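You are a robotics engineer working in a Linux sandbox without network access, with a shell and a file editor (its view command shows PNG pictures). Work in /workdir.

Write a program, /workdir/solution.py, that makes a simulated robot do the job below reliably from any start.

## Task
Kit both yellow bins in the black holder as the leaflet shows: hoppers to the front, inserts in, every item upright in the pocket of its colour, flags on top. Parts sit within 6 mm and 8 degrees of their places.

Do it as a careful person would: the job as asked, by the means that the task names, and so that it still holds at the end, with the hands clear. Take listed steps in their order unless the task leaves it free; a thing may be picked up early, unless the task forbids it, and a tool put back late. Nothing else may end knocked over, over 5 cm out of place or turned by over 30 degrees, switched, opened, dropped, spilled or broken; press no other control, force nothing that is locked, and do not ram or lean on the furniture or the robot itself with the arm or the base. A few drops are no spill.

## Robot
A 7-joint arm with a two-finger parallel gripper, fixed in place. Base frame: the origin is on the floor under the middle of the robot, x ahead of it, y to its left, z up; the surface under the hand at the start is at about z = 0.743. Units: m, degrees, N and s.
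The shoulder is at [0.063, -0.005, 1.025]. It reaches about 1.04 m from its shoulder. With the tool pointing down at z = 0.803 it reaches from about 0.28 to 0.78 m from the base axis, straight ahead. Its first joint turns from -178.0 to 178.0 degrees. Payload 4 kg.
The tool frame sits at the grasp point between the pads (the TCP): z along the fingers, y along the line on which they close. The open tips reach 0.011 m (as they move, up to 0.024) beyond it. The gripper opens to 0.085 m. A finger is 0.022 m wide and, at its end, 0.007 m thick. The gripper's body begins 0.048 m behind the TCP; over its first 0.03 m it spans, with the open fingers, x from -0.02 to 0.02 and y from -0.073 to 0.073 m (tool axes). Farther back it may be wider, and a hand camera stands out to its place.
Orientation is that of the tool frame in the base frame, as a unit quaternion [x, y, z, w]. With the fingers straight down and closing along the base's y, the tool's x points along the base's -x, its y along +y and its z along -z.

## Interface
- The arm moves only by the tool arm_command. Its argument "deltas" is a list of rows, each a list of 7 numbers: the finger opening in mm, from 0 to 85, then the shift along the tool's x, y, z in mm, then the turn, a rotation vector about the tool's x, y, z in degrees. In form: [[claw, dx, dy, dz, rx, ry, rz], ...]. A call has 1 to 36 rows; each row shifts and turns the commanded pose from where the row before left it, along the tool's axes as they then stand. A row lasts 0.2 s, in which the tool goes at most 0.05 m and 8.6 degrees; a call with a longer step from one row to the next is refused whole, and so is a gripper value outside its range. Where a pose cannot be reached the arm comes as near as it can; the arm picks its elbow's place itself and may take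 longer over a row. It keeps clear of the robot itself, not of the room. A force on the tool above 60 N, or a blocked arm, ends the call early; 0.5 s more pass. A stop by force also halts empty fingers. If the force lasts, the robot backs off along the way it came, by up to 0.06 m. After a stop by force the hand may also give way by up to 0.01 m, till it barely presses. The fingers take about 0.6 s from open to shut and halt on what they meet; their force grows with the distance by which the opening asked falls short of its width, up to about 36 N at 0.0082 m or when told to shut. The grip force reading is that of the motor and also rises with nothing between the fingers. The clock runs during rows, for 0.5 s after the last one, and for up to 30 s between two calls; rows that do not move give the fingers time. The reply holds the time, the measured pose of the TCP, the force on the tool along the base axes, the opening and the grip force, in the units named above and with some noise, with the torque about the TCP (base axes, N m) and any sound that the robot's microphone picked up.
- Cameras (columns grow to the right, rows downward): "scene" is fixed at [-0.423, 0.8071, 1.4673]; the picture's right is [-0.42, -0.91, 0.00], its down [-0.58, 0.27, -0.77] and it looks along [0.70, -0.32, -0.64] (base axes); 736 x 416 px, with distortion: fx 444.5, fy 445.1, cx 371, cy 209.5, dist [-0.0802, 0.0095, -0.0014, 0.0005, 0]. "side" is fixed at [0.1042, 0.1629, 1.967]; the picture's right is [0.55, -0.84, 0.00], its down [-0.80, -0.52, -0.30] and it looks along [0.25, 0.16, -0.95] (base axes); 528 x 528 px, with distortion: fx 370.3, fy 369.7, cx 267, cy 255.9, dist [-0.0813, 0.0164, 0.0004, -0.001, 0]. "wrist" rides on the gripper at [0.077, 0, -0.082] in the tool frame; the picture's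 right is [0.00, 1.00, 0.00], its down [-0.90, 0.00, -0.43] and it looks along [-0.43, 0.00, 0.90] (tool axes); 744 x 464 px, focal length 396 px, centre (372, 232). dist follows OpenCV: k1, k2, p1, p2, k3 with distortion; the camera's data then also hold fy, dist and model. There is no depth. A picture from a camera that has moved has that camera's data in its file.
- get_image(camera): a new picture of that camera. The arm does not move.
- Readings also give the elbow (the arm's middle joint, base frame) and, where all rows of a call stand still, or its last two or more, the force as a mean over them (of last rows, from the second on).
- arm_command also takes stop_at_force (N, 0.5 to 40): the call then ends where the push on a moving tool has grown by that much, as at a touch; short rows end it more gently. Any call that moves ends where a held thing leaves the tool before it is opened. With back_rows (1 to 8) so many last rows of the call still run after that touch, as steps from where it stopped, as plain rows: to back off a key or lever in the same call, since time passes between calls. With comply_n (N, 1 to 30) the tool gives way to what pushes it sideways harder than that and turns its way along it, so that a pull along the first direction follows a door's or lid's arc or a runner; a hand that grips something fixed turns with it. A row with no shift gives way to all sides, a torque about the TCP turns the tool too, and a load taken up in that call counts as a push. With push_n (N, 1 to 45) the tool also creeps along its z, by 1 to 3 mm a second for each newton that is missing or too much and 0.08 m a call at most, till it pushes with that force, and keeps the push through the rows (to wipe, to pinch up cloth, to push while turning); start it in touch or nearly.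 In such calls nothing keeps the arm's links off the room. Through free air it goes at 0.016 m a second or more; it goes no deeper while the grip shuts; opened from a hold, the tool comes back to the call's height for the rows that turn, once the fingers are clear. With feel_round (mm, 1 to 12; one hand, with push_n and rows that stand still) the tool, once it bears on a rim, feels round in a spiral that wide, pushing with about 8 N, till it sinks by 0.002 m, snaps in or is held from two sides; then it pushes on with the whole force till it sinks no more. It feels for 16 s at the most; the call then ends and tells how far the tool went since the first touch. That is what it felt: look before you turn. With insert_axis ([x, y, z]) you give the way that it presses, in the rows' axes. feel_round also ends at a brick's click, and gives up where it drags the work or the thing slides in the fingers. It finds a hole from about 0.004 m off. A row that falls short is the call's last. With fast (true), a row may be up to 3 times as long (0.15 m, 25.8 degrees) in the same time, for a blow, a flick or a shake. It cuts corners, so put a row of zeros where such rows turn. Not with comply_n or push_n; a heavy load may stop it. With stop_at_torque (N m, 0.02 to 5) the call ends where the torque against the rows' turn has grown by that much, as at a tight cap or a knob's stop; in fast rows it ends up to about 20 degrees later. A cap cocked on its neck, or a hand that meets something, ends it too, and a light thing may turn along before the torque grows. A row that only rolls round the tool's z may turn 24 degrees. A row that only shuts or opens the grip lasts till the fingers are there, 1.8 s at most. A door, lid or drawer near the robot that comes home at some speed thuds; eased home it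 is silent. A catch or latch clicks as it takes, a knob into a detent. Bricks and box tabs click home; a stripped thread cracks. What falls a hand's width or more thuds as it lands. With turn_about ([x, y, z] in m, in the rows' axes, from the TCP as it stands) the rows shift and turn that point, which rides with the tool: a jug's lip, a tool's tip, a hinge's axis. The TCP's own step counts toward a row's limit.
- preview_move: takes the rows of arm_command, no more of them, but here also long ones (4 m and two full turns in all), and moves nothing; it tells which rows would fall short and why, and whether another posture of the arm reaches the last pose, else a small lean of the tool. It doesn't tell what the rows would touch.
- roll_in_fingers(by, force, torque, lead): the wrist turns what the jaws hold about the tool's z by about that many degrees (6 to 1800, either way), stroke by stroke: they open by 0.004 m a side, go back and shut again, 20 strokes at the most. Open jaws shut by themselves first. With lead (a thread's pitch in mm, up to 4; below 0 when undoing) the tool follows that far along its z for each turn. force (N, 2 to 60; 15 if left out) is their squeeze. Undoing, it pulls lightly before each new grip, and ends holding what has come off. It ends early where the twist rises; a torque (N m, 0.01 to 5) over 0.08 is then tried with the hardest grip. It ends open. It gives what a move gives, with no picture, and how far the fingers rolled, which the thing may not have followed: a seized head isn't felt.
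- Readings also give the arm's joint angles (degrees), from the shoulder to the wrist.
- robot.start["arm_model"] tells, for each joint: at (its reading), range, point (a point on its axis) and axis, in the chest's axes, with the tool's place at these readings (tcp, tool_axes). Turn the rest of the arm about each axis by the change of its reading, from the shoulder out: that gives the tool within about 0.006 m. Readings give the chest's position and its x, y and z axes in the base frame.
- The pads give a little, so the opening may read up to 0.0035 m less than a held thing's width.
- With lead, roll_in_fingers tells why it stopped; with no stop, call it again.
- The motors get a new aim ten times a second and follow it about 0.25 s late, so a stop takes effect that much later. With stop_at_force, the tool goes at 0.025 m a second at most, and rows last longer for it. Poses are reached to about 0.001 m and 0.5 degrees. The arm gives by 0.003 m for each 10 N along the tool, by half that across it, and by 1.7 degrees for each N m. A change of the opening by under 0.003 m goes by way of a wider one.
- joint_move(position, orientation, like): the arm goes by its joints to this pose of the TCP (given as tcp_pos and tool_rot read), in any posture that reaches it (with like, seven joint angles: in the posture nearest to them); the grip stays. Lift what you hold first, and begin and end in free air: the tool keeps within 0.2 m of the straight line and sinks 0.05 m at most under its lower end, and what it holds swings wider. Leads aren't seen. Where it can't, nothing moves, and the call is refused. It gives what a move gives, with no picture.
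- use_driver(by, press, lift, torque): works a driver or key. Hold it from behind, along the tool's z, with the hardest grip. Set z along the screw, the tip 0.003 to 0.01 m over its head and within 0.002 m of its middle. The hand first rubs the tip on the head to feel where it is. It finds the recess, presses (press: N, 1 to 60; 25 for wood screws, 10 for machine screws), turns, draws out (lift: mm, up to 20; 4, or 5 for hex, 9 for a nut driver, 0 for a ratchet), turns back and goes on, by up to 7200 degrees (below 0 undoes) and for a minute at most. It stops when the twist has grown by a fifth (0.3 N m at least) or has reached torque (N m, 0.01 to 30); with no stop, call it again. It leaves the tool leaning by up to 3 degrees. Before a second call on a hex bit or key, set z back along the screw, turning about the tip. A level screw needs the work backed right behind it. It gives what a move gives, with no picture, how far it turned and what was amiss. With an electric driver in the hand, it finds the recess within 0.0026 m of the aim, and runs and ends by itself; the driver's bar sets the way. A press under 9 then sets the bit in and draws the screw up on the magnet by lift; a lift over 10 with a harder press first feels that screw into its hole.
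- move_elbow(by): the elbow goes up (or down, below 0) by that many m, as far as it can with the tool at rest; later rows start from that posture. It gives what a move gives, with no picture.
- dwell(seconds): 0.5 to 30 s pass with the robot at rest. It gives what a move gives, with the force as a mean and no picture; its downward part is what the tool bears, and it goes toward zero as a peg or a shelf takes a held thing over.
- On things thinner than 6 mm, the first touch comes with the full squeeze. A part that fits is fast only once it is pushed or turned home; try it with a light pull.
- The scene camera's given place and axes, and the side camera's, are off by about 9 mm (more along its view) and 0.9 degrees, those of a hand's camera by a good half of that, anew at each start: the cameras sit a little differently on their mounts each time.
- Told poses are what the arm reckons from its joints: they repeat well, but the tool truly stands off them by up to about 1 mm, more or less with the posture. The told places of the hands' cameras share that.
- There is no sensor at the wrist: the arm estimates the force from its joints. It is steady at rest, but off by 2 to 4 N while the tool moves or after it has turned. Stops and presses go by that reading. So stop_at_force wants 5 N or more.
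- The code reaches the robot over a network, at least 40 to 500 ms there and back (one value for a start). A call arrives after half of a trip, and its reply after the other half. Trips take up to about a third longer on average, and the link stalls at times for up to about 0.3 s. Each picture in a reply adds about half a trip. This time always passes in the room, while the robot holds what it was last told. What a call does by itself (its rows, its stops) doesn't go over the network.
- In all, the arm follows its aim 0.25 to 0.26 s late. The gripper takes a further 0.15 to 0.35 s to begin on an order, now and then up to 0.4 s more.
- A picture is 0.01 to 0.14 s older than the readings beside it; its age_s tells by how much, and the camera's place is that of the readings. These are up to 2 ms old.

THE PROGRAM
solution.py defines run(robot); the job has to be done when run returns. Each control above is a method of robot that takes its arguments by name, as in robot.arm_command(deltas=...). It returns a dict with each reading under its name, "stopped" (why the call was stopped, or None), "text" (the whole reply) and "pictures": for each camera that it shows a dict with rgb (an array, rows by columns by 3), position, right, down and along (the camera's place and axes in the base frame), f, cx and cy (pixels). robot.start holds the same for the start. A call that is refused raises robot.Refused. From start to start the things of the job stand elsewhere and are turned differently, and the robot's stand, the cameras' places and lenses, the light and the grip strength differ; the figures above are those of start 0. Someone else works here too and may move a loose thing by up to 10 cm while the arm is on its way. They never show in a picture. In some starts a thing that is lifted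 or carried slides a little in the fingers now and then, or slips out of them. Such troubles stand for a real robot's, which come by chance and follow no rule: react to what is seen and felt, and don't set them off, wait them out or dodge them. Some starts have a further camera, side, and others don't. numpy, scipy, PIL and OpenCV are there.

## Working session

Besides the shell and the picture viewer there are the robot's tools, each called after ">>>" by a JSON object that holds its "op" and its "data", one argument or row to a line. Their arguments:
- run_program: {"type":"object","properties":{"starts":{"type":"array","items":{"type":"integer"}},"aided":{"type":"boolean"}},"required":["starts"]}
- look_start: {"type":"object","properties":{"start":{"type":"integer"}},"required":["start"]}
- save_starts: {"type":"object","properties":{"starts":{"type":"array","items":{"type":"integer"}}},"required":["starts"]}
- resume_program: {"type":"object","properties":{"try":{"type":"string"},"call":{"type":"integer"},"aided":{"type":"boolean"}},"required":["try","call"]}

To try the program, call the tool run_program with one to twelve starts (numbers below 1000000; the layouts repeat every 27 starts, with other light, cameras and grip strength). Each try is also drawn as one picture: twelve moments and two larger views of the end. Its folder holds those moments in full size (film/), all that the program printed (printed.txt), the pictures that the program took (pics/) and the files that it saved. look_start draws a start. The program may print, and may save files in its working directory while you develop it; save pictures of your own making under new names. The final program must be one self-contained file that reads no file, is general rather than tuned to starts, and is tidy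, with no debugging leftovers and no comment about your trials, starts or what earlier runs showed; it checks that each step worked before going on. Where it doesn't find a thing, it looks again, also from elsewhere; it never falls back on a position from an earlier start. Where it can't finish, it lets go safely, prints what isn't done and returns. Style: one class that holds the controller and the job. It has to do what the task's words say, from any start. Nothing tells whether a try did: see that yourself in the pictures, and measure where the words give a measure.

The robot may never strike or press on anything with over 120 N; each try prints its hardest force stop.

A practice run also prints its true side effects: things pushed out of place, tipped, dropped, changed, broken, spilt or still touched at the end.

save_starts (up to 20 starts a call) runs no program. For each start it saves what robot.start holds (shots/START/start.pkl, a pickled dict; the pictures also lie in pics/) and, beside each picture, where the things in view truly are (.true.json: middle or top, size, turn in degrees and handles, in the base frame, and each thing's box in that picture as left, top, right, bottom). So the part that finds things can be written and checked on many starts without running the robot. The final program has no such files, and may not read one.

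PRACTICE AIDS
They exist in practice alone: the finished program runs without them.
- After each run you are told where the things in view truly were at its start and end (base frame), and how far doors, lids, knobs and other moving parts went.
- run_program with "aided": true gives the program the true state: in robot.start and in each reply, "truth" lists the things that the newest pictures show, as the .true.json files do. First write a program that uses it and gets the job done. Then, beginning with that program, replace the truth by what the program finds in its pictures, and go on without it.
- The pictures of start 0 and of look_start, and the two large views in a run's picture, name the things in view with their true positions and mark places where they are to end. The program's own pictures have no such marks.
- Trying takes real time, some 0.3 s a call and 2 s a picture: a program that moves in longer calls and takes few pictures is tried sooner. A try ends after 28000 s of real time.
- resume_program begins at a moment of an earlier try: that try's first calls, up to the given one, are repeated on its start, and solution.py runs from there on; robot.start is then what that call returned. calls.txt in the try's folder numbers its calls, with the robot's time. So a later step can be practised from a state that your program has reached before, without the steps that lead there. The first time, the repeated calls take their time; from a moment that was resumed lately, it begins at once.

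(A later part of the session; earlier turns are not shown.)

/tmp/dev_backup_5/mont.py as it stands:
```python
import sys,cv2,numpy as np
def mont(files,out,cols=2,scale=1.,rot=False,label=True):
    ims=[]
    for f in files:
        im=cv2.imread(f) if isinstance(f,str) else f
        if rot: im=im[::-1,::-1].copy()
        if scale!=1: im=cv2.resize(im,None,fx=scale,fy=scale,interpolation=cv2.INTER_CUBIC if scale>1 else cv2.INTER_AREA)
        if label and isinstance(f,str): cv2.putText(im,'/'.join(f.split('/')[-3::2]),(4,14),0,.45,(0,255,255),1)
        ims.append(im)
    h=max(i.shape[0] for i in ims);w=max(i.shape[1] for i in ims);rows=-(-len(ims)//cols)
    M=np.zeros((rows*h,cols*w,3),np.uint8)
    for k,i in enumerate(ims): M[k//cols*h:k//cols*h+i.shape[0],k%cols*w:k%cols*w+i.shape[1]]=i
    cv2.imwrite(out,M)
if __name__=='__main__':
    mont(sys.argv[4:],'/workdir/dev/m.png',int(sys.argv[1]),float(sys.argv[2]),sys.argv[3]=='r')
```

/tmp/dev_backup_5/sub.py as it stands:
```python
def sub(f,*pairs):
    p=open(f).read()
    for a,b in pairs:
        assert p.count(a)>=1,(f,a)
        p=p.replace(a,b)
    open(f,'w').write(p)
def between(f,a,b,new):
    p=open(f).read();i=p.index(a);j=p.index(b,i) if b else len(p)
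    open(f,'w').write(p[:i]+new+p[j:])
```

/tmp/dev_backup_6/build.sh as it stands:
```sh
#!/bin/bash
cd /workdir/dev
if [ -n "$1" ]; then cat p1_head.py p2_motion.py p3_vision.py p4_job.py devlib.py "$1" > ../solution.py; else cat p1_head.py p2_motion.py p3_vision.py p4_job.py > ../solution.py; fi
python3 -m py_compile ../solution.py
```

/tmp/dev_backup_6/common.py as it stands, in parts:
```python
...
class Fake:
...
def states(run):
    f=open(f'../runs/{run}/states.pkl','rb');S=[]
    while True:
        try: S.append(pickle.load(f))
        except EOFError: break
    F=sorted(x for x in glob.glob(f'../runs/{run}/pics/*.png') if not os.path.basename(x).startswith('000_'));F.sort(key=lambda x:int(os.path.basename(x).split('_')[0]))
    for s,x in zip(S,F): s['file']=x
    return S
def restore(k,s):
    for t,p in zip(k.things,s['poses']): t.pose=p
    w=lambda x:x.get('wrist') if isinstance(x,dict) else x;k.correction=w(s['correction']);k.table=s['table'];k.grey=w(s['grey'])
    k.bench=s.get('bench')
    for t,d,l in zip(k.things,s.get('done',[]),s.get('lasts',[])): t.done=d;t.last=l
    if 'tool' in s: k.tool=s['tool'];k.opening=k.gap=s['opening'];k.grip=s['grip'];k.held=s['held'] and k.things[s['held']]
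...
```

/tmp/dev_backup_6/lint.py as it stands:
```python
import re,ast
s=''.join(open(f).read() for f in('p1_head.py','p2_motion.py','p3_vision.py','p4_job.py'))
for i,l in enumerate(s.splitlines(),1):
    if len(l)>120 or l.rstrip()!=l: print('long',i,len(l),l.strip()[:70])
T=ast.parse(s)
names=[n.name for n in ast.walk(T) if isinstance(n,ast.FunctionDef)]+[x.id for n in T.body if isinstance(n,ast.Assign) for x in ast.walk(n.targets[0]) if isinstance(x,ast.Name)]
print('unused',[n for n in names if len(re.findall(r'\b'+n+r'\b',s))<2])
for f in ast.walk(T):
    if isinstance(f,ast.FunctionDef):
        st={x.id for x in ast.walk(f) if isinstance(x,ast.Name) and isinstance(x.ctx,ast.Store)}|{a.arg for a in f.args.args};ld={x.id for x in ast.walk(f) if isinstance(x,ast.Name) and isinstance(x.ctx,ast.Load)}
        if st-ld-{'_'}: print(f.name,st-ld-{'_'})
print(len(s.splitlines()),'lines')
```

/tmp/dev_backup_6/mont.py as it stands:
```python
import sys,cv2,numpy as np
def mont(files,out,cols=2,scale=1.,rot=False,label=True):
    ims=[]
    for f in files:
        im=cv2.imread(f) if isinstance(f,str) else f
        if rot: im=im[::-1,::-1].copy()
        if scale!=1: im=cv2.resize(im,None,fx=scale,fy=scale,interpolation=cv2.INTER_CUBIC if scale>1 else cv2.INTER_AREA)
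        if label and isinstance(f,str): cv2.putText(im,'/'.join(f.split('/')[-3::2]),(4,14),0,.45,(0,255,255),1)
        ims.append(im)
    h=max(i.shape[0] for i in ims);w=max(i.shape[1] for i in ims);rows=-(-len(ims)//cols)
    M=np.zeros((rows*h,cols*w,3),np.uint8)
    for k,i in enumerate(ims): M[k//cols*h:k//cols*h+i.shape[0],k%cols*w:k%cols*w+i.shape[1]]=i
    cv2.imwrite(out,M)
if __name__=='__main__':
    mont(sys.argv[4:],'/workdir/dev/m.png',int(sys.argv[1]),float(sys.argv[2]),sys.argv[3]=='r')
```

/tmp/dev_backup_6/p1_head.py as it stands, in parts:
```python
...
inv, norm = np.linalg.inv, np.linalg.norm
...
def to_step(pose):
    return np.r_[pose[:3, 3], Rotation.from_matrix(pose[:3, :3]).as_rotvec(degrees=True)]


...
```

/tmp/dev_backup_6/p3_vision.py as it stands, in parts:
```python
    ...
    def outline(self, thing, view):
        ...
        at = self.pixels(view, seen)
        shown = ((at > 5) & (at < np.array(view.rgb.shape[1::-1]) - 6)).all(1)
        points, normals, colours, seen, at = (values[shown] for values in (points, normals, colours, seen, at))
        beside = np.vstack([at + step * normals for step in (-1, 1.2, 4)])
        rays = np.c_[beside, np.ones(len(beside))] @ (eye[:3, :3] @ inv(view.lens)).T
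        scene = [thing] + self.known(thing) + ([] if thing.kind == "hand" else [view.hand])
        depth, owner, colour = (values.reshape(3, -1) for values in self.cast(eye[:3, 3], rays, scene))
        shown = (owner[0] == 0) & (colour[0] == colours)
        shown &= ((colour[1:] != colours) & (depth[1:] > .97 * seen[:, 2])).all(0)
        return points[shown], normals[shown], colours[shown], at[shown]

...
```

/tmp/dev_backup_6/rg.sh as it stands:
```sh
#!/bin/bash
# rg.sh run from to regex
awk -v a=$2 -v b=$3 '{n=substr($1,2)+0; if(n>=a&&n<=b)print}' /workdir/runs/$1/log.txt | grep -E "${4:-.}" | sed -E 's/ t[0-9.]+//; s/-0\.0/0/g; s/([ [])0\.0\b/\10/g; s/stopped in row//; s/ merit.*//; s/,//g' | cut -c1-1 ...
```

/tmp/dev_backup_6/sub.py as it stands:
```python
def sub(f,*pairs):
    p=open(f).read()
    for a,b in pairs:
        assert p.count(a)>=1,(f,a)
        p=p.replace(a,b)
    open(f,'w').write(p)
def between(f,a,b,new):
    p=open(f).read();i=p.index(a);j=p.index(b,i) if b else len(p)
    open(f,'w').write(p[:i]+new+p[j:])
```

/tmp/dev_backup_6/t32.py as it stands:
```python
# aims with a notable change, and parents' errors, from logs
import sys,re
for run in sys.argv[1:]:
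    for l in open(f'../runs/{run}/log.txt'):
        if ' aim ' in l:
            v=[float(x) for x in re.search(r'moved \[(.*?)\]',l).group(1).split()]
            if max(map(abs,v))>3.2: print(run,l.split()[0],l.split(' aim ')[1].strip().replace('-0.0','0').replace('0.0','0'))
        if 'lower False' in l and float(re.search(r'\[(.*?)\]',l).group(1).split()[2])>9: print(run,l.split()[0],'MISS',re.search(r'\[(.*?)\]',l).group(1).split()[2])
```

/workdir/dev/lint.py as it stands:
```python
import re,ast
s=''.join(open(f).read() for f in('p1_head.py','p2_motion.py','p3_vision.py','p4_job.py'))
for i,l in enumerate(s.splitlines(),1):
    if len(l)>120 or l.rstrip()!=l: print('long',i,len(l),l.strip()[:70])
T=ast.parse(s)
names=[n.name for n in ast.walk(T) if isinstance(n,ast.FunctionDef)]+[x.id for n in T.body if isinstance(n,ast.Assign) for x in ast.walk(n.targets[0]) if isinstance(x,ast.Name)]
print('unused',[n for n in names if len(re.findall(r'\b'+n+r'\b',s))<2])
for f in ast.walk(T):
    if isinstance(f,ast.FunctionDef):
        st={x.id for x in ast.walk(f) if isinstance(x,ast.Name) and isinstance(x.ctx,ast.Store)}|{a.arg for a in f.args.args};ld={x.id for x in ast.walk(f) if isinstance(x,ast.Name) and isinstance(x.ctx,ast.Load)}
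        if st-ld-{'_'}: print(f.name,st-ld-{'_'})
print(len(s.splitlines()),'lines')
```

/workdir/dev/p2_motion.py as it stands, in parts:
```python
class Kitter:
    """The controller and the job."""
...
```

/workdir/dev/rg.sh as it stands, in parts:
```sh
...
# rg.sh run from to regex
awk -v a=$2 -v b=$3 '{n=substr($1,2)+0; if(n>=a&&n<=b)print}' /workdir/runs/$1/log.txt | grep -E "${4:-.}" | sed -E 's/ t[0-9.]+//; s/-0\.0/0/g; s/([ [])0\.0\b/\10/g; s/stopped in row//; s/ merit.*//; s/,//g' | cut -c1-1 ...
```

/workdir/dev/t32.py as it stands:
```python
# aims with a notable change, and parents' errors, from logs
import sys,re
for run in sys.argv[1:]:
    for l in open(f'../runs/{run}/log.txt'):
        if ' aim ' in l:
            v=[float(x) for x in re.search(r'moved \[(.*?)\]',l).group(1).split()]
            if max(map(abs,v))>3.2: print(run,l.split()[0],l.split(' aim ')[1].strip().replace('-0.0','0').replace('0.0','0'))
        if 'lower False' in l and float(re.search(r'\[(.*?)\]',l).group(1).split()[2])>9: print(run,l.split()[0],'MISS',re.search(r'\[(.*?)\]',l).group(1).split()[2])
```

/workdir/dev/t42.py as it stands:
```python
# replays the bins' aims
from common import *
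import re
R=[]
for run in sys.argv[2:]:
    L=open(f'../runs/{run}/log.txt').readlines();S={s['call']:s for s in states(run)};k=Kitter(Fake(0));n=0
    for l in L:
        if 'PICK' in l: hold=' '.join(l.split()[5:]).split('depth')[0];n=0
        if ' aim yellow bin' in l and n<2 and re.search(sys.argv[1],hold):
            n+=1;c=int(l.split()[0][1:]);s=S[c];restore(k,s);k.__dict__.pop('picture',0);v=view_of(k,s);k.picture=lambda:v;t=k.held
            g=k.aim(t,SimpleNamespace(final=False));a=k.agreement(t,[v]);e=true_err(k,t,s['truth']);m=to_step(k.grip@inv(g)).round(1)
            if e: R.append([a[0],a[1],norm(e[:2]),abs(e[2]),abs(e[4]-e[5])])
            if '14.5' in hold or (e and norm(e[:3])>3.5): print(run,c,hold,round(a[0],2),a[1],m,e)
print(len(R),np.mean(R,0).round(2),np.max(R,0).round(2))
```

```bash
cd /workdir/dev; R=$(ls ../runs | grep -E '^02[78]_' | grep -v 027_start68); python3 t42.py 'w 11' $R | sed 's/  */ /g' > /tmp/o1 & sleep 5; cp p3_vision.py /tmp/p3_old.py; python3 - <<'E'
from sub import *
sub('p3_vision.py',
("""        shown &= ((colour[1:] != colours) & (depth[1:] > .97 * seen[:, 2])).all(0)
""","""        creases = (colours == "inner yellow") & (thing is self.held)
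        shown &= ((colour[1:] != colours) & (depth[1:] > np.where(creases, .8, .97) * seen[:, 2])).all(0)
"""))
E
python3 t42.py '14.5' $(cat /tmp/backs) | sed 's/  */ /g';  python3 t42.py 'w 11' $R | sed 's/  */ /g'; wait; echo OLD; cat /tmp/o1
```

```text
026_start59 57 tilt 30 at [ -0. 115.] w 14.5 0.56 177 [-1.1 0.2 -0. 0.1 0.1 -0.2] [0.0, -0.5, 0.9, -0.3, 3.1, 3.0]
026_start59 59 tilt 30 at [ -0. 115.] w 14.5 0.69 155 [-1. 0.4 -0.1 0.1 0.2 -0.1] [-0.5, -0.5, 1.1, 0.0, 0.4, 0.0]
027_start59 57 tilt 30 at [ -0. 115.] w 14.5 0.55 176 [-1.6 0.2 0.2 0. 0.3 -0.2] [-0.2, -0.5, 0.4, -0.2, 2.8, 3.0]
027_start59 59 tilt 30 at [ -0. 115.] w 14.5 0.68 156 [-1.4 0.4 0. 0.1 0.2 -0.1] [-0.3, -0.3, 1.0, -0.0, 0.4, 0.0]
027_start64 74 tilt 20 at [ 35. 115.] w 14.5 0.76 160 [-0.2 -0.1 0.3 -0.1 -0.1 -0. ] [-0.3, -0.4, -0.9, -0.1, 2.7, 3.0]
027_start64 76 tilt 20 at [ 35. 115.] w 14.5 0.76 160 [-0.1 0.1 0.1 -0. -0.1 0.1] [-0.5, -0.0, -1.1, 0.1, 0.2, 0.0]
027_start66 57 tilt 20 at [ -0. 115.] w 14.5 0.58 146 [-0.3 0.3 -0.3 0.1 0.1 -0.2] [0.2, -0.9, 0.2, -0.2, 3.1, 3.0]
027_start66 59 tilt 20 at [ -0. 115.] w 14.5 0.66 136 [-0.1 0.5 -0.5 0.2 0.1 -0.1] [0.7, -0.4, -0.1, 0.1, 0.2, 0.0]
028_start75 144 tilt 20 at [ -0. 115.] w 14.5 0.55 162 [-0.1 -0.1 0.1 -0.1 0.1 -0.1] [0.6, -0.8, -0.3, -0.3, 2.8, 3.0]
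028_start75 146 tilt 20 at [ -0. 115.] w 14.5 0.67 145 [ 0. 0.1 -0.1 0. 0.1 0. ] [0.2, -0.9, -0.5, -0.2, 0.7, 1.0]
030_start83 74 tilt 45 at [ 0. 115.] w 14.5 0.9 110 [-0.5 0.4 -1.1 0.2 -0.2 -0.1] None
030_start83 76 tilt 45 at [ 0. 115.] w 14.5 0.9 110 [-0.5 0.6 -1.3 0.3 -0.2 -0.1] None
032_start86 57 tilt 30 at [ -0. 115.] w 14.5 0.6 125 [-1.2 0.2 0. 0.1 0.2 -0.2] None
032_start86 59 tilt 30 at [ -0. 115.] w 14.5 0.61 135 [-1. 0.3 -0.2 0.1 0.2 -0.2] None
032_start91 75 tilt 20 at [ 35. 115.] w 14.5 0.77 141 [-1. 0.1 0.3 -0.1 0.2 -0.2] None
032_start91 78 tilt 20 at [ 35. 115.] w 14.5 0.76 141 [-0.9 0.2 0.1 -0. 0.2 -0.2] None
10 [ 0.65 157.3 0.68 0.65 0.24] [ 0.76 177. 1. 1.1 0.4 ]
027_start65 34 tilt 0 at [ 66. -12.] w 11 0.76 80 [ 2.1 2. 4.1 0.6 -0.7 -0.6] [2.0, 1.9, 4.1, -0.6, 2.6, 2.0]
028_start69 36 tilt 0 at [ 66. -12.] w 11 0.67 82 [ 2.4 0.5 -1.4 -0.3 -1. -0.5] [1.7, -0.0, 4.7, -0.0, 1.3, 1.0]
028_start75 54 tilt 0 at [69. 56.] w 11 0.72 105 [-35.7 -0.7 20.9 0.3 20. -0.1] [-1.7, 1.0, -4.0, -0.3, 19.5, 18.0]
54 [ 0.73 94.41 1.08 0.84 0.38] [ 0.83 159. 2.76 4.7 1.5 ]
OLD
027_start65 34 tilt 0 at [ 66. -12.] w 11 0.76 80 [ 2.1 2. 4.1 0.6 -0.7 -0.6] [2.0, 1.9, 4.1, -0.6, 2.6, 2.0]
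028_start69 36 tilt 0 at [ 66. -12.] w 11 0.67 82 [ 2.4 0.5 -1.4 -0.3 -1. -0.5] [1.7, -0.0, 4.7, -0.0, 1.3, 1.0]
028_start75 54 tilt 0 at [69. 56.] w 11 0.72 105 [-35.7 -0.7 20.9 0.3 20. -0.1] [-1.7, 1.0, -4.0, -0.3, 19.5, 18.0]
54 [ 0.73 93.2 1.07 0.84 0.39] [ 0.83 159. 2.76 4.7 1.5 ]
```

```bash
cd /workdir/dev; ./build.sh tail_log.py; python3 lint.py; df -h /workdir | tail -1
```

```text
unused ['run', '__init__']
1319 lines
/dev/vda        252G  9.2G   72G  12% /
```

>>> {"op": "run_program", "data": {
  "starts": [92,93,94,95,96,97,98,99]
}}

```text
start 92: the program ran to its end; ended at 923 s after 433 calls; force stops 0; side effects: none; picture: runs/033_start92/film.png
truly, at the start (base frame, m): pocket insert middle [0.304, 0.501, 0.802], turned 48.0 degrees; kit bin middle [0.116, 0.611, 0.803], turned 130.0 degrees; chain spray can middle [0.58, 0.586, 0.804], turned -87.0 degrees; grease cartridge middle [0.513, 0.022, 0.806], turned 160.0 degrees; threadlocker bottle middle [0.68, -0.111, 0.801], turned -29.0 degrees; oil bottle middle [0.275, 0.381, 0.801], turned -78.0 degrees; sensor carton middle [0.688, 0.027, 0.799], turned -20.0 degrees; fuse carton middle [0.349, 0.698, 0.799], turned -55.0 degrees; kit flag middle [0.497, 0.526, 0.767], turned -35.0 degrees; pocket insert middle [0.774, 0.082, 0.802], turned 47.0 degrees; kit bin middle [1.002, -0.054, 0.803], turned 120.0 degrees; safety pin carton middle [0.761, -0.105, 0.799], turned -65.0 degrees; shim carton middle [0.564, 0.472, 0.799], turned 84.0 degrees; floor anchor middle [0.616, -0.009, 0.811], turned -47.0 degrees; floor anchor middle [0.658, -0.052, 0.811], turned -44.0 degrees; resin cartridge middle [0.199, 0.412, 0.806], turned 74.0 degrees
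truly, at the end (base frame, m): pocket insert middle [0.462, 0.298, 0.812], turned -45.0 degrees; kit bin middle [0.453, 0.291, 0.809], turned 135.0 degrees; chain spray can middle [0.489, 0.364, 0.818], turned -169.0 degrees; grease cartridge middle [0.528, 0.325, 0.82], turned 92.0 degrees; threadlocker bottle middle [0.436, 0.324, 0.815], turned -43.0 degrees; oil bottle middle [0.488, 0.272, 0.815], turned 178.0 degrees; sensor carton middle [0.396, 0.271, 0.813], turned -45.0 degrees; fuse carton middle [0.436, 0.231, 0.813], turned 135.0 degrees; kit flag middle [0.462, 0.298, 0.88], turned -45.0 degrees; pocket insert middle [0.583, 0.177, 0.812], turned -45.0 degrees; kit bin middle [0.575, 0.169, 0.809], turned 135.0 degrees; safety pin carton middle [0.61, 0.244, 0.813], turned -45.0 degrees; shim carton middle [0.65, 0.203, 0.813], turned -45.0 degrees; floor anchor middle [0.609, 0.15, 0.819], turned -87.0 degrees; floor anchor middle [0.557, 0.203, 0.819], turned -92.0 degrees; resin cartridge middle [0.517, 0.15, 0.82], turned -44.0 degrees
steel anchor: slipped out of the fingers
Both kits are complete.

start 93: the program ran to its end; ended at 1032 s after 426 calls; force stops 0; side effects: none; picture: runs/033_start93/film.png
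truly, at the start (base frame, m): pocket insert middle [0.294, 0.549, 0.802], turned 45.0 degrees; kit bin middle [0.136, 0.672, 0.803], turned 136.0 degrees; chain spray can middle [0.29, 0.353, 0.804], turned -31.0 degrees; grease cartridge middle [0.615, 0.085, 0.806], turned -61.0 degrees; threadlocker bottle middle [0.649, -0.091, 0.801], turned -38.0 degrees; oil bottle middle [0.231, 0.428, 0.801], turned -72.0 degrees; sensor carton middle [0.669, 0.013, 0.799], turned -43.0 degrees; fuse carton middle [0.359, 0.698, 0.799], turned -32.0 degrees; kit flag middle [0.45, 0.561, 0.767], turned -78.0 degrees; pocket insert middle [0.738, 0.099, 0.802], turned 47.0 degrees; kit bin middle [0.922, -0.063, 0.803], turned -57.0 degrees; safety pin carton middle [0.71, -0.039, 0.799], turned -60.0 degrees; shim carton middle [0.18, 0.454, 0.799], turned -141.0 degrees; floor anchor middle [0.575, 0.023, 0.811], turned -67.0 degrees; floor anchor middle [0.6, -0.032, 0.811], turned -64.0 degrees; resin cartridge middle [0.218, 0.295, 0.806], turned -166.0 degrees
truly, at the end (base frame, m): pocket insert middle [0.426, 0.337, 0.812], turned -44.0 degrees; kit bin middle [0.417, 0.328, 0.809], turned 135.0 degrees; chain spray can middle [0.453, 0.405, 0.818], turned -21.0 degrees; grease cartridge middle [0.492, 0.366, 0.82], turned -111.0 degrees; threadlocker bottle middle [0.4, 0.364, 0.815], turned 106.0 degrees; oil bottle middle [0.453, 0.312, 0.815], turned 149.0 degrees; sensor carton middle [0.36, 0.31, 0.813], turned 136.0 degrees; fuse carton middle [0.4, 0.272, 0.813], turned -44.0 degrees; kit flag middle [0.426, 0.338, 0.88], turned 136.0 degrees; pocket insert middle [0.548, 0.214, 0.812], turned -45.0 degrees; kit bin middle [0.539, 0.205, 0.809],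 turned 135.0 degrees; safety pin carton middle [0.575, 0.281, 0.813], turned -45.0 degrees; shim carton middle [0.615, 0.242, 0.813], turned 135.0 degrees; floor anchor middle [0.522, 0.24, 0.819], turned -123.0 degrees; floor anchor middle [0.574, 0.188, 0.819], turned -105.0 degrees; resin cartridge middle [0.482, 0.188, 0.82], turned 86.0 degrees
white insert: not where it was
Both kits are complete.

start 94: the program ran to its end; ended at 1291 s after 538 calls; force stops 0; side effects: none; picture: runs/033_start94/film.png
truly, at the start (base frame, m): pocket insert middle [0.301, 0.46, 0.802], turned 41.0 degrees; kit bin middle [0.118, 0.639, 0.803], turned 118.0 degrees; chain spray can middle [0.494, 0.458, 0.804], turned 154.0 degrees; grease cartridge middle [0.601, 0.029, 0.806], turned -56.0 degrees; threadlocker bottle middle [0.684, -0.118, 0.801], turned -45.0 degrees; oil bottle middle [0.179, 0.325, 0.801], turned -21.0 degrees; sensor carton middle [0.704, -0.061, 0.799], turned 142.0 degrees; fuse carton middle [0.229, 0.388, 0.799], turned 102.0 degrees; kit flag middle [0.439, 0.544, 0.767], turned -39.0 degrees; pocket insert middle [0.75, 0.033, 0.802], turned 46.0 degrees; kit bin middle [0.921, -0.138, 0.803], turned 144.0 degrees; safety pin carton middle [0.724, 0.196, 0.799], turned 126.0 degrees; shim carton middle [0.054, 0.411, 0.799], turned -25.0 degrees; floor anchor middle [0.575, -0.059, 0.811], turned -57.0 degrees; floor anchor middle [0.609, -0.109, 0.811], turned -54.0 degrees; resin cartridge middle [0.222, 0.263, 0.806], turned 52.0 degrees
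truly, at the end (base frame, m): pocket insert middle [0.428, 0.264, 0.812], turned -45.0 degrees; kit bin middle [0.418, 0.255, 0.809], turned 135.0 degrees; chain spray can middle [0.455, 0.331, 0.818], turned 69.0 degrees; grease cartridge middle [0.495, 0.291, 0.82], turned -76.0 degrees; threadlocker bottle middle [0.402, 0.29, 0.815], turned -55.0 degrees; oil bottle middle [0.455, 0.238, 0.815], turned -141.0 degrees; sensor carton middle [0.362, 0.237, 0.813], turned 135.0 degrees; fuse carton middle [0.402, 0.198, 0.813], turned -45.0 degrees; kit flag middle [0.428, 0.264, 0.88], turned 135.0 degrees; pocket insert middle [0.545, 0.138, 0.812], turned -45.0 degrees; kit bin middle [0.542, 0.132, 0.809], turned 135.0 degrees; safety pin carton middle [0.573, 0.204, 0.813], turned 135.0 degrees; shim carton middle [0.612, 0.166, 0.813], turned 135.0 degrees; floor anchor middle [0.519, 0.164, 0.819], turned -91.0 degrees; floor anchor middle [0.571, 0.112, 0.819], turned -92.0 degrees; resin cartridge middle [0.479, 0.111, 0.82], turned -53.0 degrees
white cartridge: slipped out of the fingers
pink carton: slipped out of the fingers
green flag: not to be seen
green flag: no way to take it
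green flag: no way to take it
Not done: green flag

start 95: the program ran to its end; ended at 964 s after 418 calls; force stops 0; side effects: none; picture: runs/033_start95/film.png
truly, at the start (base frame, m): pocket insert middle [0.296, 0.551, 0.802], turned 42.0 degrees; kit bin middle [0.093, 0.642, 0.803], turned 141.0 degrees; chain spray can middle [0.285, 0.373, 0.804], turned 64.0 degrees; grease cartridge middle [0.602, 0.063, 0.806], turned 144.0 degrees; threadlocker bottle middle [0.653, -0.073, 0.801], turned -51.0 degrees; oil bottle middle [0.246, 0.448, 0.801], turned -18.0 degrees; sensor carton middle [0.746, 0.263, 0.799], turned -118.0 degrees; fuse carton middle [0.397, 0.642, 0.799], turned 36.0 degrees; kit flag middle [0.487, 0.526, 0.767], turned -38.0 degrees; pocket insert middle [0.762, 0.089, 0.802], turned 44.0 degrees; kit bin middle [0.864, -0.142, 0.803], turned 137.0 degrees; safety pin carton middle [0.733, -0.081, 0.799], turned 28.0 degrees; shim carton middle [0.174, 0.482, 0.799], turned 156.0 degrees; floor anchor middle [0.562, 0.018, 0.811], turned -51.0 degrees; floor anchor middle [0.601, -0.027, 0.811], turned -48.0 degrees; resin cartridge middle [0.601, 0.421, 0.806], turned -65.0 degrees
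truly, at the end (base frame, m): pocket insert middle [0.426, 0.335, 0.812], turned -45.0 degrees; kit bin middle [0.417, 0.327, 0.809], turned 135.0 degrees; chain spray can middle [0.452, 0.402, 0.818], turned 93.0 degrees; grease cartridge middle [0.493, 0.362, 0.82], turned 94.0 degrees; threadlocker bottle middle [0.4, 0.361, 0.815], turned 91.0 degrees; oil bottle middle [0.451, 0.309, 0.815], turned -117.0 degrees; sensor carton middle [0.36, 0.308, 0.813], turned -45.0 degrees; fuse carton middle [0.4, 0.269, 0.813], turned -45.0 degrees; kit flag middle [0.426, 0.335, 0.88], turned -45.0 degrees; pocket insert middle [0.548, 0.214, 0.812], turned -45.0 degrees; kit bin middle [0.54, 0.205, 0.809], turned 135.0 degrees; safety pin carton middle [0.575, 0.28, 0.813], turned -46.0 degrees; shim carton middle [0.615, 0.24, 0.813], turned -45.0 degrees; floor anchor middle [0.522, 0.241, 0.819], turned -92.0 degrees; floor anchor middle [0.574, 0.187, 0.819], turned -85.0 degrees; resin cartridge middle [0.481, 0.187, 0.82], turned -144.0 degrees
yellow bin: not where it was
Both kits are complete.

start 96: the program ran to its end; ended at 923 s after 390 calls; force stops 0; side effects: none; picture: runs/033_start96/film.png
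truly, at the start (base frame, m): pocket insert middle [0.232, 0.535, 0.802], turned 46.0 degrees; kit bin middle [0.046, 0.711, 0.803], turned 154.0 degrees; chain spray can middle [0.212, 0.402, 0.804], turned -53.0 degrees; grease cartridge middle [0.628, 0.349, 0.806], turned -12.0 degrees; threadlocker bottle middle [0.7, -0.041, 0.801], turned -33.0 degrees; oil bottle middle [0.117, 0.399, 0.801], turned -47.0 degrees; sensor carton middle [0.482, 0.032, 0.799], turned -19.0 degrees; fuse carton middle [0.142, 0.444, 0.799], turned -41.0 degrees; kit flag middle [0.364, 0.608, 0.767], turned -43.0 degrees; pocket insert middle [0.704, 0.098, 0.802], turned 47.0 degrees; kit bin middle [0.823, -0.084, 0.803], turned 134.0 degrees; safety pin carton middle [0.515, -0.026, 0.799], turned -161.0 degrees; shim carton middle [0.083, 0.531, 0.799], turned 53.0 degrees; floor anchor middle [0.537, 0.069, 0.811], turned -20.0 degrees; floor anchor middle [0.593, 0.05, 0.811], turned -17.0 degrees; resin cartridge middle [0.158, 0.346, 0.806], turned -138.0 degrees
truly, at the end (base frame, m): pocket insert middle [0.358, 0.334, 0.812], turned -44.0 degrees; kit bin middle [0.349, 0.327, 0.809], turned 135.0 degrees; chain spray can middle [0.385, 0.401, 0.818], turned 21.0 degrees; grease cartridge middle [0.425, 0.362, 0.82], turned -97.0 degrees; threadlocker bottle middle [0.332, 0.36, 0.815], turned 110.0 degrees; oil bottle middle [0.385, 0.308, 0.815], turned -162.0 degrees; sensor carton middle [0.292, 0.307, 0.813], turned 136.0 degrees; fuse carton middle [0.333, 0.267, 0.813], turned 136.0 degrees; kit flag middle [0.358, 0.334, 0.88], turned -45.0 degrees; pocket insert middle [0.478, 0.212, 0.812], turned -45.0 degrees; kit bin middle [0.469, 0.204, 0.809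], turned 135.0 degrees; safety pin carton middle [0.506, 0.279, 0.813], turned 136.0 degrees; shim carton middle [0.545, 0.238, 0.813], turned -45.0 degrees; floor anchor middle [0.504, 0.185, 0.819], turned -71.0 degrees; floor anchor middle [0.452, 0.237, 0.819], turned -76.0 degrees; resin cartridge middle [0.413, 0.184, 0.82], turned 103.0 degrees
Both kits are complete.

start 97: the program ran to its end; ended at 948 s after 411 calls; force stops 0; side effects: none; picture: runs/033_start97/film.png
truly, at the start (base frame, m): pocket insert middle [0.281, 0.55, 0.802], turned 46.0 degrees; kit bin middle [0.077, 0.719, 0.803], turned 154.0 degrees; chain spray can middle [0.519, 0.532, 0.804], turned 143.0 degrees; grease cartridge middle [0.711, 0.29, 0.806], turned 154.0 degrees; threadlocker bottle middle [0.596, -0.015, 0.801], turned -35.0 degrees; oil bottle middle [0.192, 0.508, 0.801], turned -44.0 degrees; sensor carton middle [0.596, 0.086, 0.799], turned -59.0 degrees; fuse carton middle [0.43, 0.588, 0.799], turned -135.0 degrees; kit flag middle [0.366, 0.625, 0.767], turned -56.0 degrees; pocket insert middle [0.706, 0.13, 0.802], turned 49.0 degrees; kit bin middle [0.848, -0.032, 0.803], turned 136.0 degrees; safety pin carton middle [0.679, -0.01, 0.799], turned -124.0 degrees; shim carton middle [0.088, 0.491, 0.799], turned 168.0 degrees; floor anchor middle [0.511, 0.062, 0.811], turned -38.0 degrees; floor anchor middle [0.559, 0.026, 0.811], turned -35.0 degrees; resin cartridge middle [0.499, 0.46, 0.806], turned 0.0 degrees
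truly, at the end (base frame, m): pocket insert middle [0.39, 0.372, 0.812], turned -45.0 degrees; kit bin middle [0.381, 0.363, 0.809], turned 135.0 degrees; chain spray can middle [0.416, 0.438, 0.818], turned -129.0 degrees; grease cartridge middle [0.456, 0.4, 0.82], turned -92.0 degrees; threadlocker bottle middle [0.363, 0.399, 0.815], turned 113.0 degrees; oil bottle middle [0.416, 0.347, 0.815], turned 156.0 degrees; sensor carton middle [0.323, 0.347, 0.813], turned 135.0 degrees; fuse carton middle [0.363, 0.306, 0.813], turned -45.0 degrees; kit flag middle [0.39, 0.372, 0.88], turned -45.0 degrees; pocket insert middle [0.511, 0.25, 0.812], turned -45.0 degrees; kit bin middle [0.503, 0.241, 0.809], turned 135.0 degrees; safety pin carton middle [0.538, 0.317, 0.813], turned 135.0 degrees; shim carton middle [0.578, 0.278, 0.813], turned -45.0 degrees; floor anchor middle [0.486, 0.276, 0.819], turned -88.0 degrees; floor anchor middle [0.537, 0.224, 0.819], turned -91.0 degrees; resin cartridge middle [0.444, 0.224, 0.82], turned -82.0 degrees
Both kits are complete.

start 98: the program ran to its end; ended at 1179 s after 501 calls; force stops 0; side effects: none; picture: runs/033_start98/film.png
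truly, at the start (base frame, m): pocket insert middle [0.216, 0.627, 0.802], turned 46.0 degrees; kit bin middle [0.049, 0.786, 0.803], turned 151.0 degrees; chain spray can middle [0.2, 0.469, 0.804], turned 133.0 degrees; grease cartridge middle [0.677, 0.392, 0.806], turned 90.0 degrees; threadlocker bottle middle [0.588, -0.013, 0.801], turned -33.0 degrees; oil bottle middle [0.138, 0.44, 0.801], turned -38.0 degrees; sensor carton middle [0.548, 0.139, 0.799], turned -22.0 degrees; fuse carton middle [0.563, 0.532, 0.799], turned -55.0 degrees; kit flag middle [0.364, 0.657, 0.767], turned -40.0 degrees; pocket insert middle [0.686, 0.179, 0.802], turned 44.0 degrees; kit bin middle [0.871, 0.035, 0.803], turned 154.0 degrees; safety pin carton middle [0.644, 0.021, 0.799], turned -110.0 degrees; shim carton middle [0.02, 0.545, 0.799], turned -137.0 degrees; floor anchor middle [0.503, 0.098, 0.811], turned -54.0 degrees; floor anchor middle [0.54, 0.05, 0.811], turned -51.0 degrees; resin cartridge middle [0.165, 0.535, 0.806], turned 74.0 degrees
truly, at the end (base frame, m): pocket insert middle [0.357, 0.407, 0.812], turned -45.0 degrees; kit bin middle [0.348, 0.398, 0.809], turned 135.0 degrees; chain spray can middle [0.385, 0.473, 0.818], turned -160.0 degrees; grease cartridge middle [0.425, 0.434, 0.82], turned -165.0 degrees; threadlocker bottle middle [0.332, 0.434, 0.815], turned 108.0 degrees; oil bottle middle [0.384, 0.381, 0.815], turned 13.0 degrees; sensor carton middle [0.291, 0.381, 0.813], turned -45.0 degrees; fuse carton middle [0.331, 0.341, 0.813], turned -46.0 degrees; kit flag middle [0.358, 0.407, 0.88], turned -46.0 degrees; pocket insert middle [0.478, 0.283, 0.812], turned -45.0 degrees; kit bin middle [0.469, 0.275, 0.809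], turned 135.0 degrees; safety pin carton middle [0.506, 0.35, 0.813], turned 135.0 degrees; shim carton middle [0.546, 0.31, 0.813], turned 134.0 degrees; floor anchor middle [0.452, 0.31, 0.819], turned -100.0 degrees; floor anchor middle [0.504, 0.258, 0.819], turned -103.0 degrees; resin cartridge middle [0.412, 0.258, 0.82], turned -49.0 degrees
white insert: slipped out of the fingers
green carton: couldn't be set down there
Both kits are complete.

start 99: the program ran to its end; ended at 861 s after 419 calls; force stops 0; side effects: none; picture: runs/033_start99/film.png
truly, at the start (base frame, m): pocket insert middle [0.216, 0.604, 0.802], turned 41.0 degrees; kit bin middle [0.023, 0.742, 0.803], turned 151.0 degrees; chain spray can middle [0.507, 0.512, 0.804], turned -74.0 degrees; grease cartridge middle [0.701, 0.285, 0.806], turned -136.0 degrees; threadlocker bottle middle [0.61, -0.014, 0.801], turned -63.0 degrees; oil bottle middle [0.139, 0.472, 0.801], turned -62.0 degrees; sensor carton middle [0.606, 0.069, 0.799], turned -49.0 degrees; fuse carton middle [0.412, 0.752, 0.799], turned 34.0 degrees; kit flag middle [0.352, 0.654, 0.767], turned -38.0 degrees; pocket insert middle [0.668, 0.172, 0.802], turned 41.0 degrees; kit bin middle [0.864, 0.017, 0.803], turned 118.0 degrees; safety pin carton middle [0.551, 0.131, 0.799], turned 3.0 degrees; shim carton middle [0.399, 0.599, 0.799], turned -6.0 degrees; floor anchor middle [0.502, 0.083, 0.811], turned -46.0 degrees; floor anchor middle [0.545, 0.041, 0.811], turned -43.0 degrees; resin cartridge middle [0.185, 0.415, 0.806], turned -3.0 degrees
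truly, at the end (base frame, m): pocket insert middle [0.355, 0.406, 0.812], turned -45.0 degrees; kit bin middle [0.347, 0.397, 0.809], turned 135.0 degrees; chain spray can middle [0.381, 0.473, 0.818], turned 16.0 degrees; grease cartridge middle [0.422, 0.434, 0.82], turned -5.0 degrees; threadlocker bottle middle [0.33, 0.432, 0.815], turned 71.0 degrees; oil bottle middle [0.381, 0.38, 0.815], turned -12.0 degrees; sensor carton middle [0.289, 0.379, 0.813], turned 135.0 degrees; fuse carton middle [0.328, 0.34, 0.813], turned -45.0 degrees; kit flag middle [0.355, 0.406, 0.88], turned -45.0 degrees; pocket insert middle [0.478, 0.284, 0.812], turned -45.0 degrees; kit bin middle [0.468, 0.275, 0.809], turned 134.0 degrees; safety pin carton middle [0.504, 0.35, 0.813], turned -45.0 degrees; shim carton middle [0.544, 0.31, 0.813], turned -45.0 degrees; floor anchor middle [0.503, 0.258, 0.819], turned -101.0 degrees; floor anchor middle [0.452, 0.31, 0.819], turned -92.0 degrees; resin cartridge middle [0.411, 0.257, 0.82], turned -150.0 degrees
Both kits are complete.
```

```bash
cd /workdir/dev; grep -A34 "PICK green flag" ../runs/033_start94/log.txt | grep -v "fit shows [^g]" | sed -E 's/ t[0-9.]+//; s/-?0\.0\b/0/g' | cut -c1-190 | head -40; grep "find green flag" ../runs/033_start94/log.txt | tr '\n' ' '; echo; python3 t32.py $(ls ../runs | grep ^033_) | cut -c1-150; grep -H "move press" ../runs/033*/log.txt | cut -c9-210
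```

```text
#424 PICK green flag tilt 0 at [0. 0.] w 6 depth 0 cant 0 z 50 lean 0 final True merit 8 4 real 851
#425 fingers 24.0 24.1 0 
#427 fit confirm green flag 0.91 moved [0 0 0 0 0 0.9] err 
#428 move pick True  [0.2 -0.6 0.6 0 0.1 0] F [-0.7, -1.4, -5.8] 24.1
#429 fit confirm green flag 0.93 moved [-0.1 0.2 0 0 0 0] err 
#430 move pick True  [0.4 1.0 0.2 -0.1 0 0] F [0.3, -0.6, 0.4] 24.1
#431 fit confirm green flag 0.95 moved [-0.1 0.1 0 0 0 0] err 
#432 fingers 0 6.1 28.7 
#433 move pick True  [-0.1 0 0.2 0 0 0] F [0.4, 0.4, -1.9] 6.1
#434 move pick True  [-0.8 -0.1 -0.1 -0.1 -0.1 0] F [0, 0.2, -0.4] 6.1
#436 aim green flag 0.84 moved [0.3 0 -0.1 0 0 0] err 
#437 move lower True  [-0.4 -0.4 0.3 -0.2 0.3 -0.1] F [-0.1, -0.2, -0.1] 6.1
#438 aim green flag 0.84 moved [0.1 0 -0.2 0 0 0] err 
#439 move lower True  [0.4 0.6 0 0.1 -0.3 -0.1] F [-0.7, -0.5, 0.8] 6.1
#440 move lower False stopped in row 9: force [-0.1 0 16.8 0.1 -0.3 -0.1] F [0.5, 0.6, -0.2] 6.1
#441 move press False  [-6.9 -5.6 -14.8 0.3 1.0 0.1] F [4.9, -2.5, 7.8] 6.1
#442 fingers 13.0 13.0 0 
#443 move let_go False  [-2.1 2.2 -5.5 -0.7 -0.7 0] F [0.9, 0.2, -1.6] 13.0
#444 move put True  [-0.7 -0.6 -0.3 -0.1 0 0] F [1.2, 0.7, -0.4] 13.0
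#445 fit shows green flag 0 moved [0 0 0 0 0 0] err 
#445 LOSE put green flag 
#446 fingers 85.0 85.3 0.1 
#454 fit follow yellow bin 0.89 moved [-1.0 0.4 0 0 0 0.2] err 
#454 fit follow yellow bin 0.89 moved [-0.9 0.3 0 0 0 0.2] err 
#454 fit follow yellow bin 0.89 moved [2.6 -1.3 0 0 0 0.1] err 
#454 fit follow yellow bin 0.88 moved [2.5 -1.3 0 0 0 0] err 
#454 fit follow white insert 0.77 moved [0.3 0.3 0 0 0 0.2] err 
#454 fit follow white insert 0.77 moved [0.3 0.3 0 0 0 0.1] err 
#454 fit follow blue insert 0.74 moved [1.1 -7.0 0 0 0 0.1] err 
#454 fit follow blue insert 0.34 moved [0.9 -2.3 0 0 0 0] err 
#454 fit shows green can 0.82 moved [0.3 0.3 0 0 0 0] err 
#454 t950.4 find green flag None  #454 t950.4 find green flag None  #454 t950.4 find green flag None  #474 t1023.6 find green flag None  #474 t1023.6 find green flag None  #474 t1023.6 find green flag None  #484 t1068.2 find green flag None  #484 t1068.2 find green flag None  #484 t1068.2 find green flag None  #494 t1113.6 find green flag None  #494 t1113.6 find green flag None  #494 t1113.6 find green flag None  #522 t1209.1 find green flag None  #522 t1209.1 find green flag None  #522 t1209.1 find green flag 0.7  
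033_start93 #209 green carton 0.91 moved [-1.4 -0.1 3.3 0 1.1 0] err
033_start93 #213 MISS 9.7
033_start93 #392 MISS 17.6
033_start94 #76 white insert 0.99 moved [0.1 0 -6.8 0 -0.1 0] err
033_start94 #78 white insert 0.99 moved [0.1 0 -6.8 0 0 0] err
033_start94 #80 MISS 9.1
033_start94 #419 MISS 16.9
033_start94 #440 MISS 16.8
033_start96 #356 MISS 17.0
033_start98 #52 yellow bin 0.73 moved [-0.6 -5.0 -2.8 -2.1 0.1 0.1] err
033_start98 #54 yellow bin 0.78 moved [-0.6 -5.1 -2.9 -2.2 0.1 0.1] err
033_start98 #216 MISS 35.6
033_start98 #223 MISS 37.4
033_start98 #226 green carton 0.95 moved [3.6 -0.6 -10.6 -0.3 -2.0 0] err
033_start98 #230 MISS 38.3
033_start98 #233 green carton 0.92 moved [1.9 -0.6 -10.5 -0.3 -1.0 0] err
033_start98 #242 MISS 38.9
033_start98 #245 green carton 0.95 moved [3.6 -0.5 -10.6 -0.3 -2.0 0] err
033_start98 #250 green carton 0.92 moved [0.8 -0.3 -10.8 -0.2 0 0] err
033_start98 #254 MISS 38.7
033_start98 #257 green carton 0.95 moved [3.6 -0.4 -10.6 -0.2 -1.9 0] err
033_start98 #261 MISS 38.6
033_start98 #265 green carton 0.95 moved [4.1 -0.1 -14.4 0 -1.9 0] err
033_start98 #267 green carton 0.95 moved [4.1 -0.1 -14.3 0 -2.0 0] err
033_start98 #269 MISS 16.2
033_start99 #52 yellow bin 0.57 moved [-3.5 -2.1 -2.6 -1.3 1.5 0.5] err
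033_start99 #54 yellow bin 0.56 moved [-3.4 -4.8 -3.5 -2.5 1.5 0.3] err
033_start99 #213 black carton 0.8 moved [-10.1 0 0.7 0 4.8 0] err
033_start99 #300 MISS 20.7
033_start99 #305 orange can 0.9 moved [4.2 0.1 -15.5 0 -2.0 0] err
033_start99 #310 orange can 0.91 moved [4.2 -0.1 -15.6 0 -2.0 0] err
033_start99 #315 orange can 0.91 moved [4.4 0.1 -15.5 0 -2.1 0] err
033_start99 #320 orange can 0.91 moved [4.5 0.1 -15.6 0 -2.2 0] err
033_start99 #325 orange can 0.78 moved [3.9 0 0.6 0 -2.1 0] err
033_start99 #327 MISS 9.4
033_start93/log.txt:#393 t960.6 move press False stopped in row 2: it sank and bears again, or is held from two sides [-0.1 -0.7 -14.8 0.3 -0.2 -0.0] F [0.8, 0.0, -1.0] 6.1
033_start94/log.txt:#420 t872.7 move press False stopped in row 2: it sank and bears again, or is held from two sides [-0.4 -0.2 -14.9 -0.2 0.2 0.1] F [0.1, -1.0, 0.0] 6.1
033_start94/log.txt:#441 t926.0 move press False  [-6.9 -5.6 -14.8 0.3 1.0 0.1] F [4.9, -2.5, 7.8] 6.1
033_start96/log.txt:#357 t856.8 move press False  [0.2 -0.5 -14.3 -1.0 0.0 -0.0] F [3.5, 2.7, 6.4] 5.9
```

```bash
cd /workdir/dev; sed -n 439,446p ../runs/033_start94/calls.txt | cut -c1-200; sed -n 356,357p ../runs/033_start96/calls.txt;  sed -n 419,420p ../runs/033_start94/calls.txt; ./rg.sh 033_start96 356 361 | cut -c1-150; cat > t41.py <<'E'
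from common import *
k=Kitter(Fake(9));S=states('033_start94')
F=[s['file'] for s in S if s['call'] in (438,445) or 446<s['call']<=454]
for i,f in enumerate(F): cv2.imwrite(f'/tmp/c{i}.png',cv2.resize(cv2.imread(f)[60:380,190:570],None,fx=1.7,fy=1.7,interpolation=cv2.INTER_CUBIC))
s=[s for s in S if s['call']>522][0];restore(k,s);print(to_step(inv(k.inserts[1].pose)@k.flags[1].pose).round())
E
python3 t41.py; python3 mont.py 3 1 6 /tmp/c[0-5].png
```

```text
439 909.9 s arm_command
440 912.2 s arm_command
441 926.0 s arm_command
442 928.0 s arm_command
443 929.5 s arm_command
444 930.5 s arm_command
445 930.6 s get_image
446 932.7 s arm_command
356 838.6 s arm_command
357 856.8 s arm_command
419 869.4 s arm_command
420 872.7 s arm_command
#356 move lower False  7: force [0 0.7 17.0 0 0.1 0.1] F [0.4 -1.2 0.8] 5.9
#357 move press False  [0.2 -0.5 -14.3 -1.0 0 0] F [3.5 2.7 6.4] 5.9
#358 fingers 13.0 12.9 0.1 
#359 move let_go False  [-2.3 -2.7 -4.9 0.7 -0.2 0.5] F [2.4 -1.9 -0.3] 12.9
#360 move put True  [0.7 0.4 0.9 -0.3 0 0.3] F [1.1 -2.2 -1.4] 12.9
#361 fit shows red flag 0.9 moved [0.4 1.3 0 0 0 -0.1] err 
#361 PICK green flag tilt 0 at [0. 0.] w 6 depth 0 cant 0 z 50 lean 0 final True
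[-215.  -43.    9.   -3.   34.   -2.]
```

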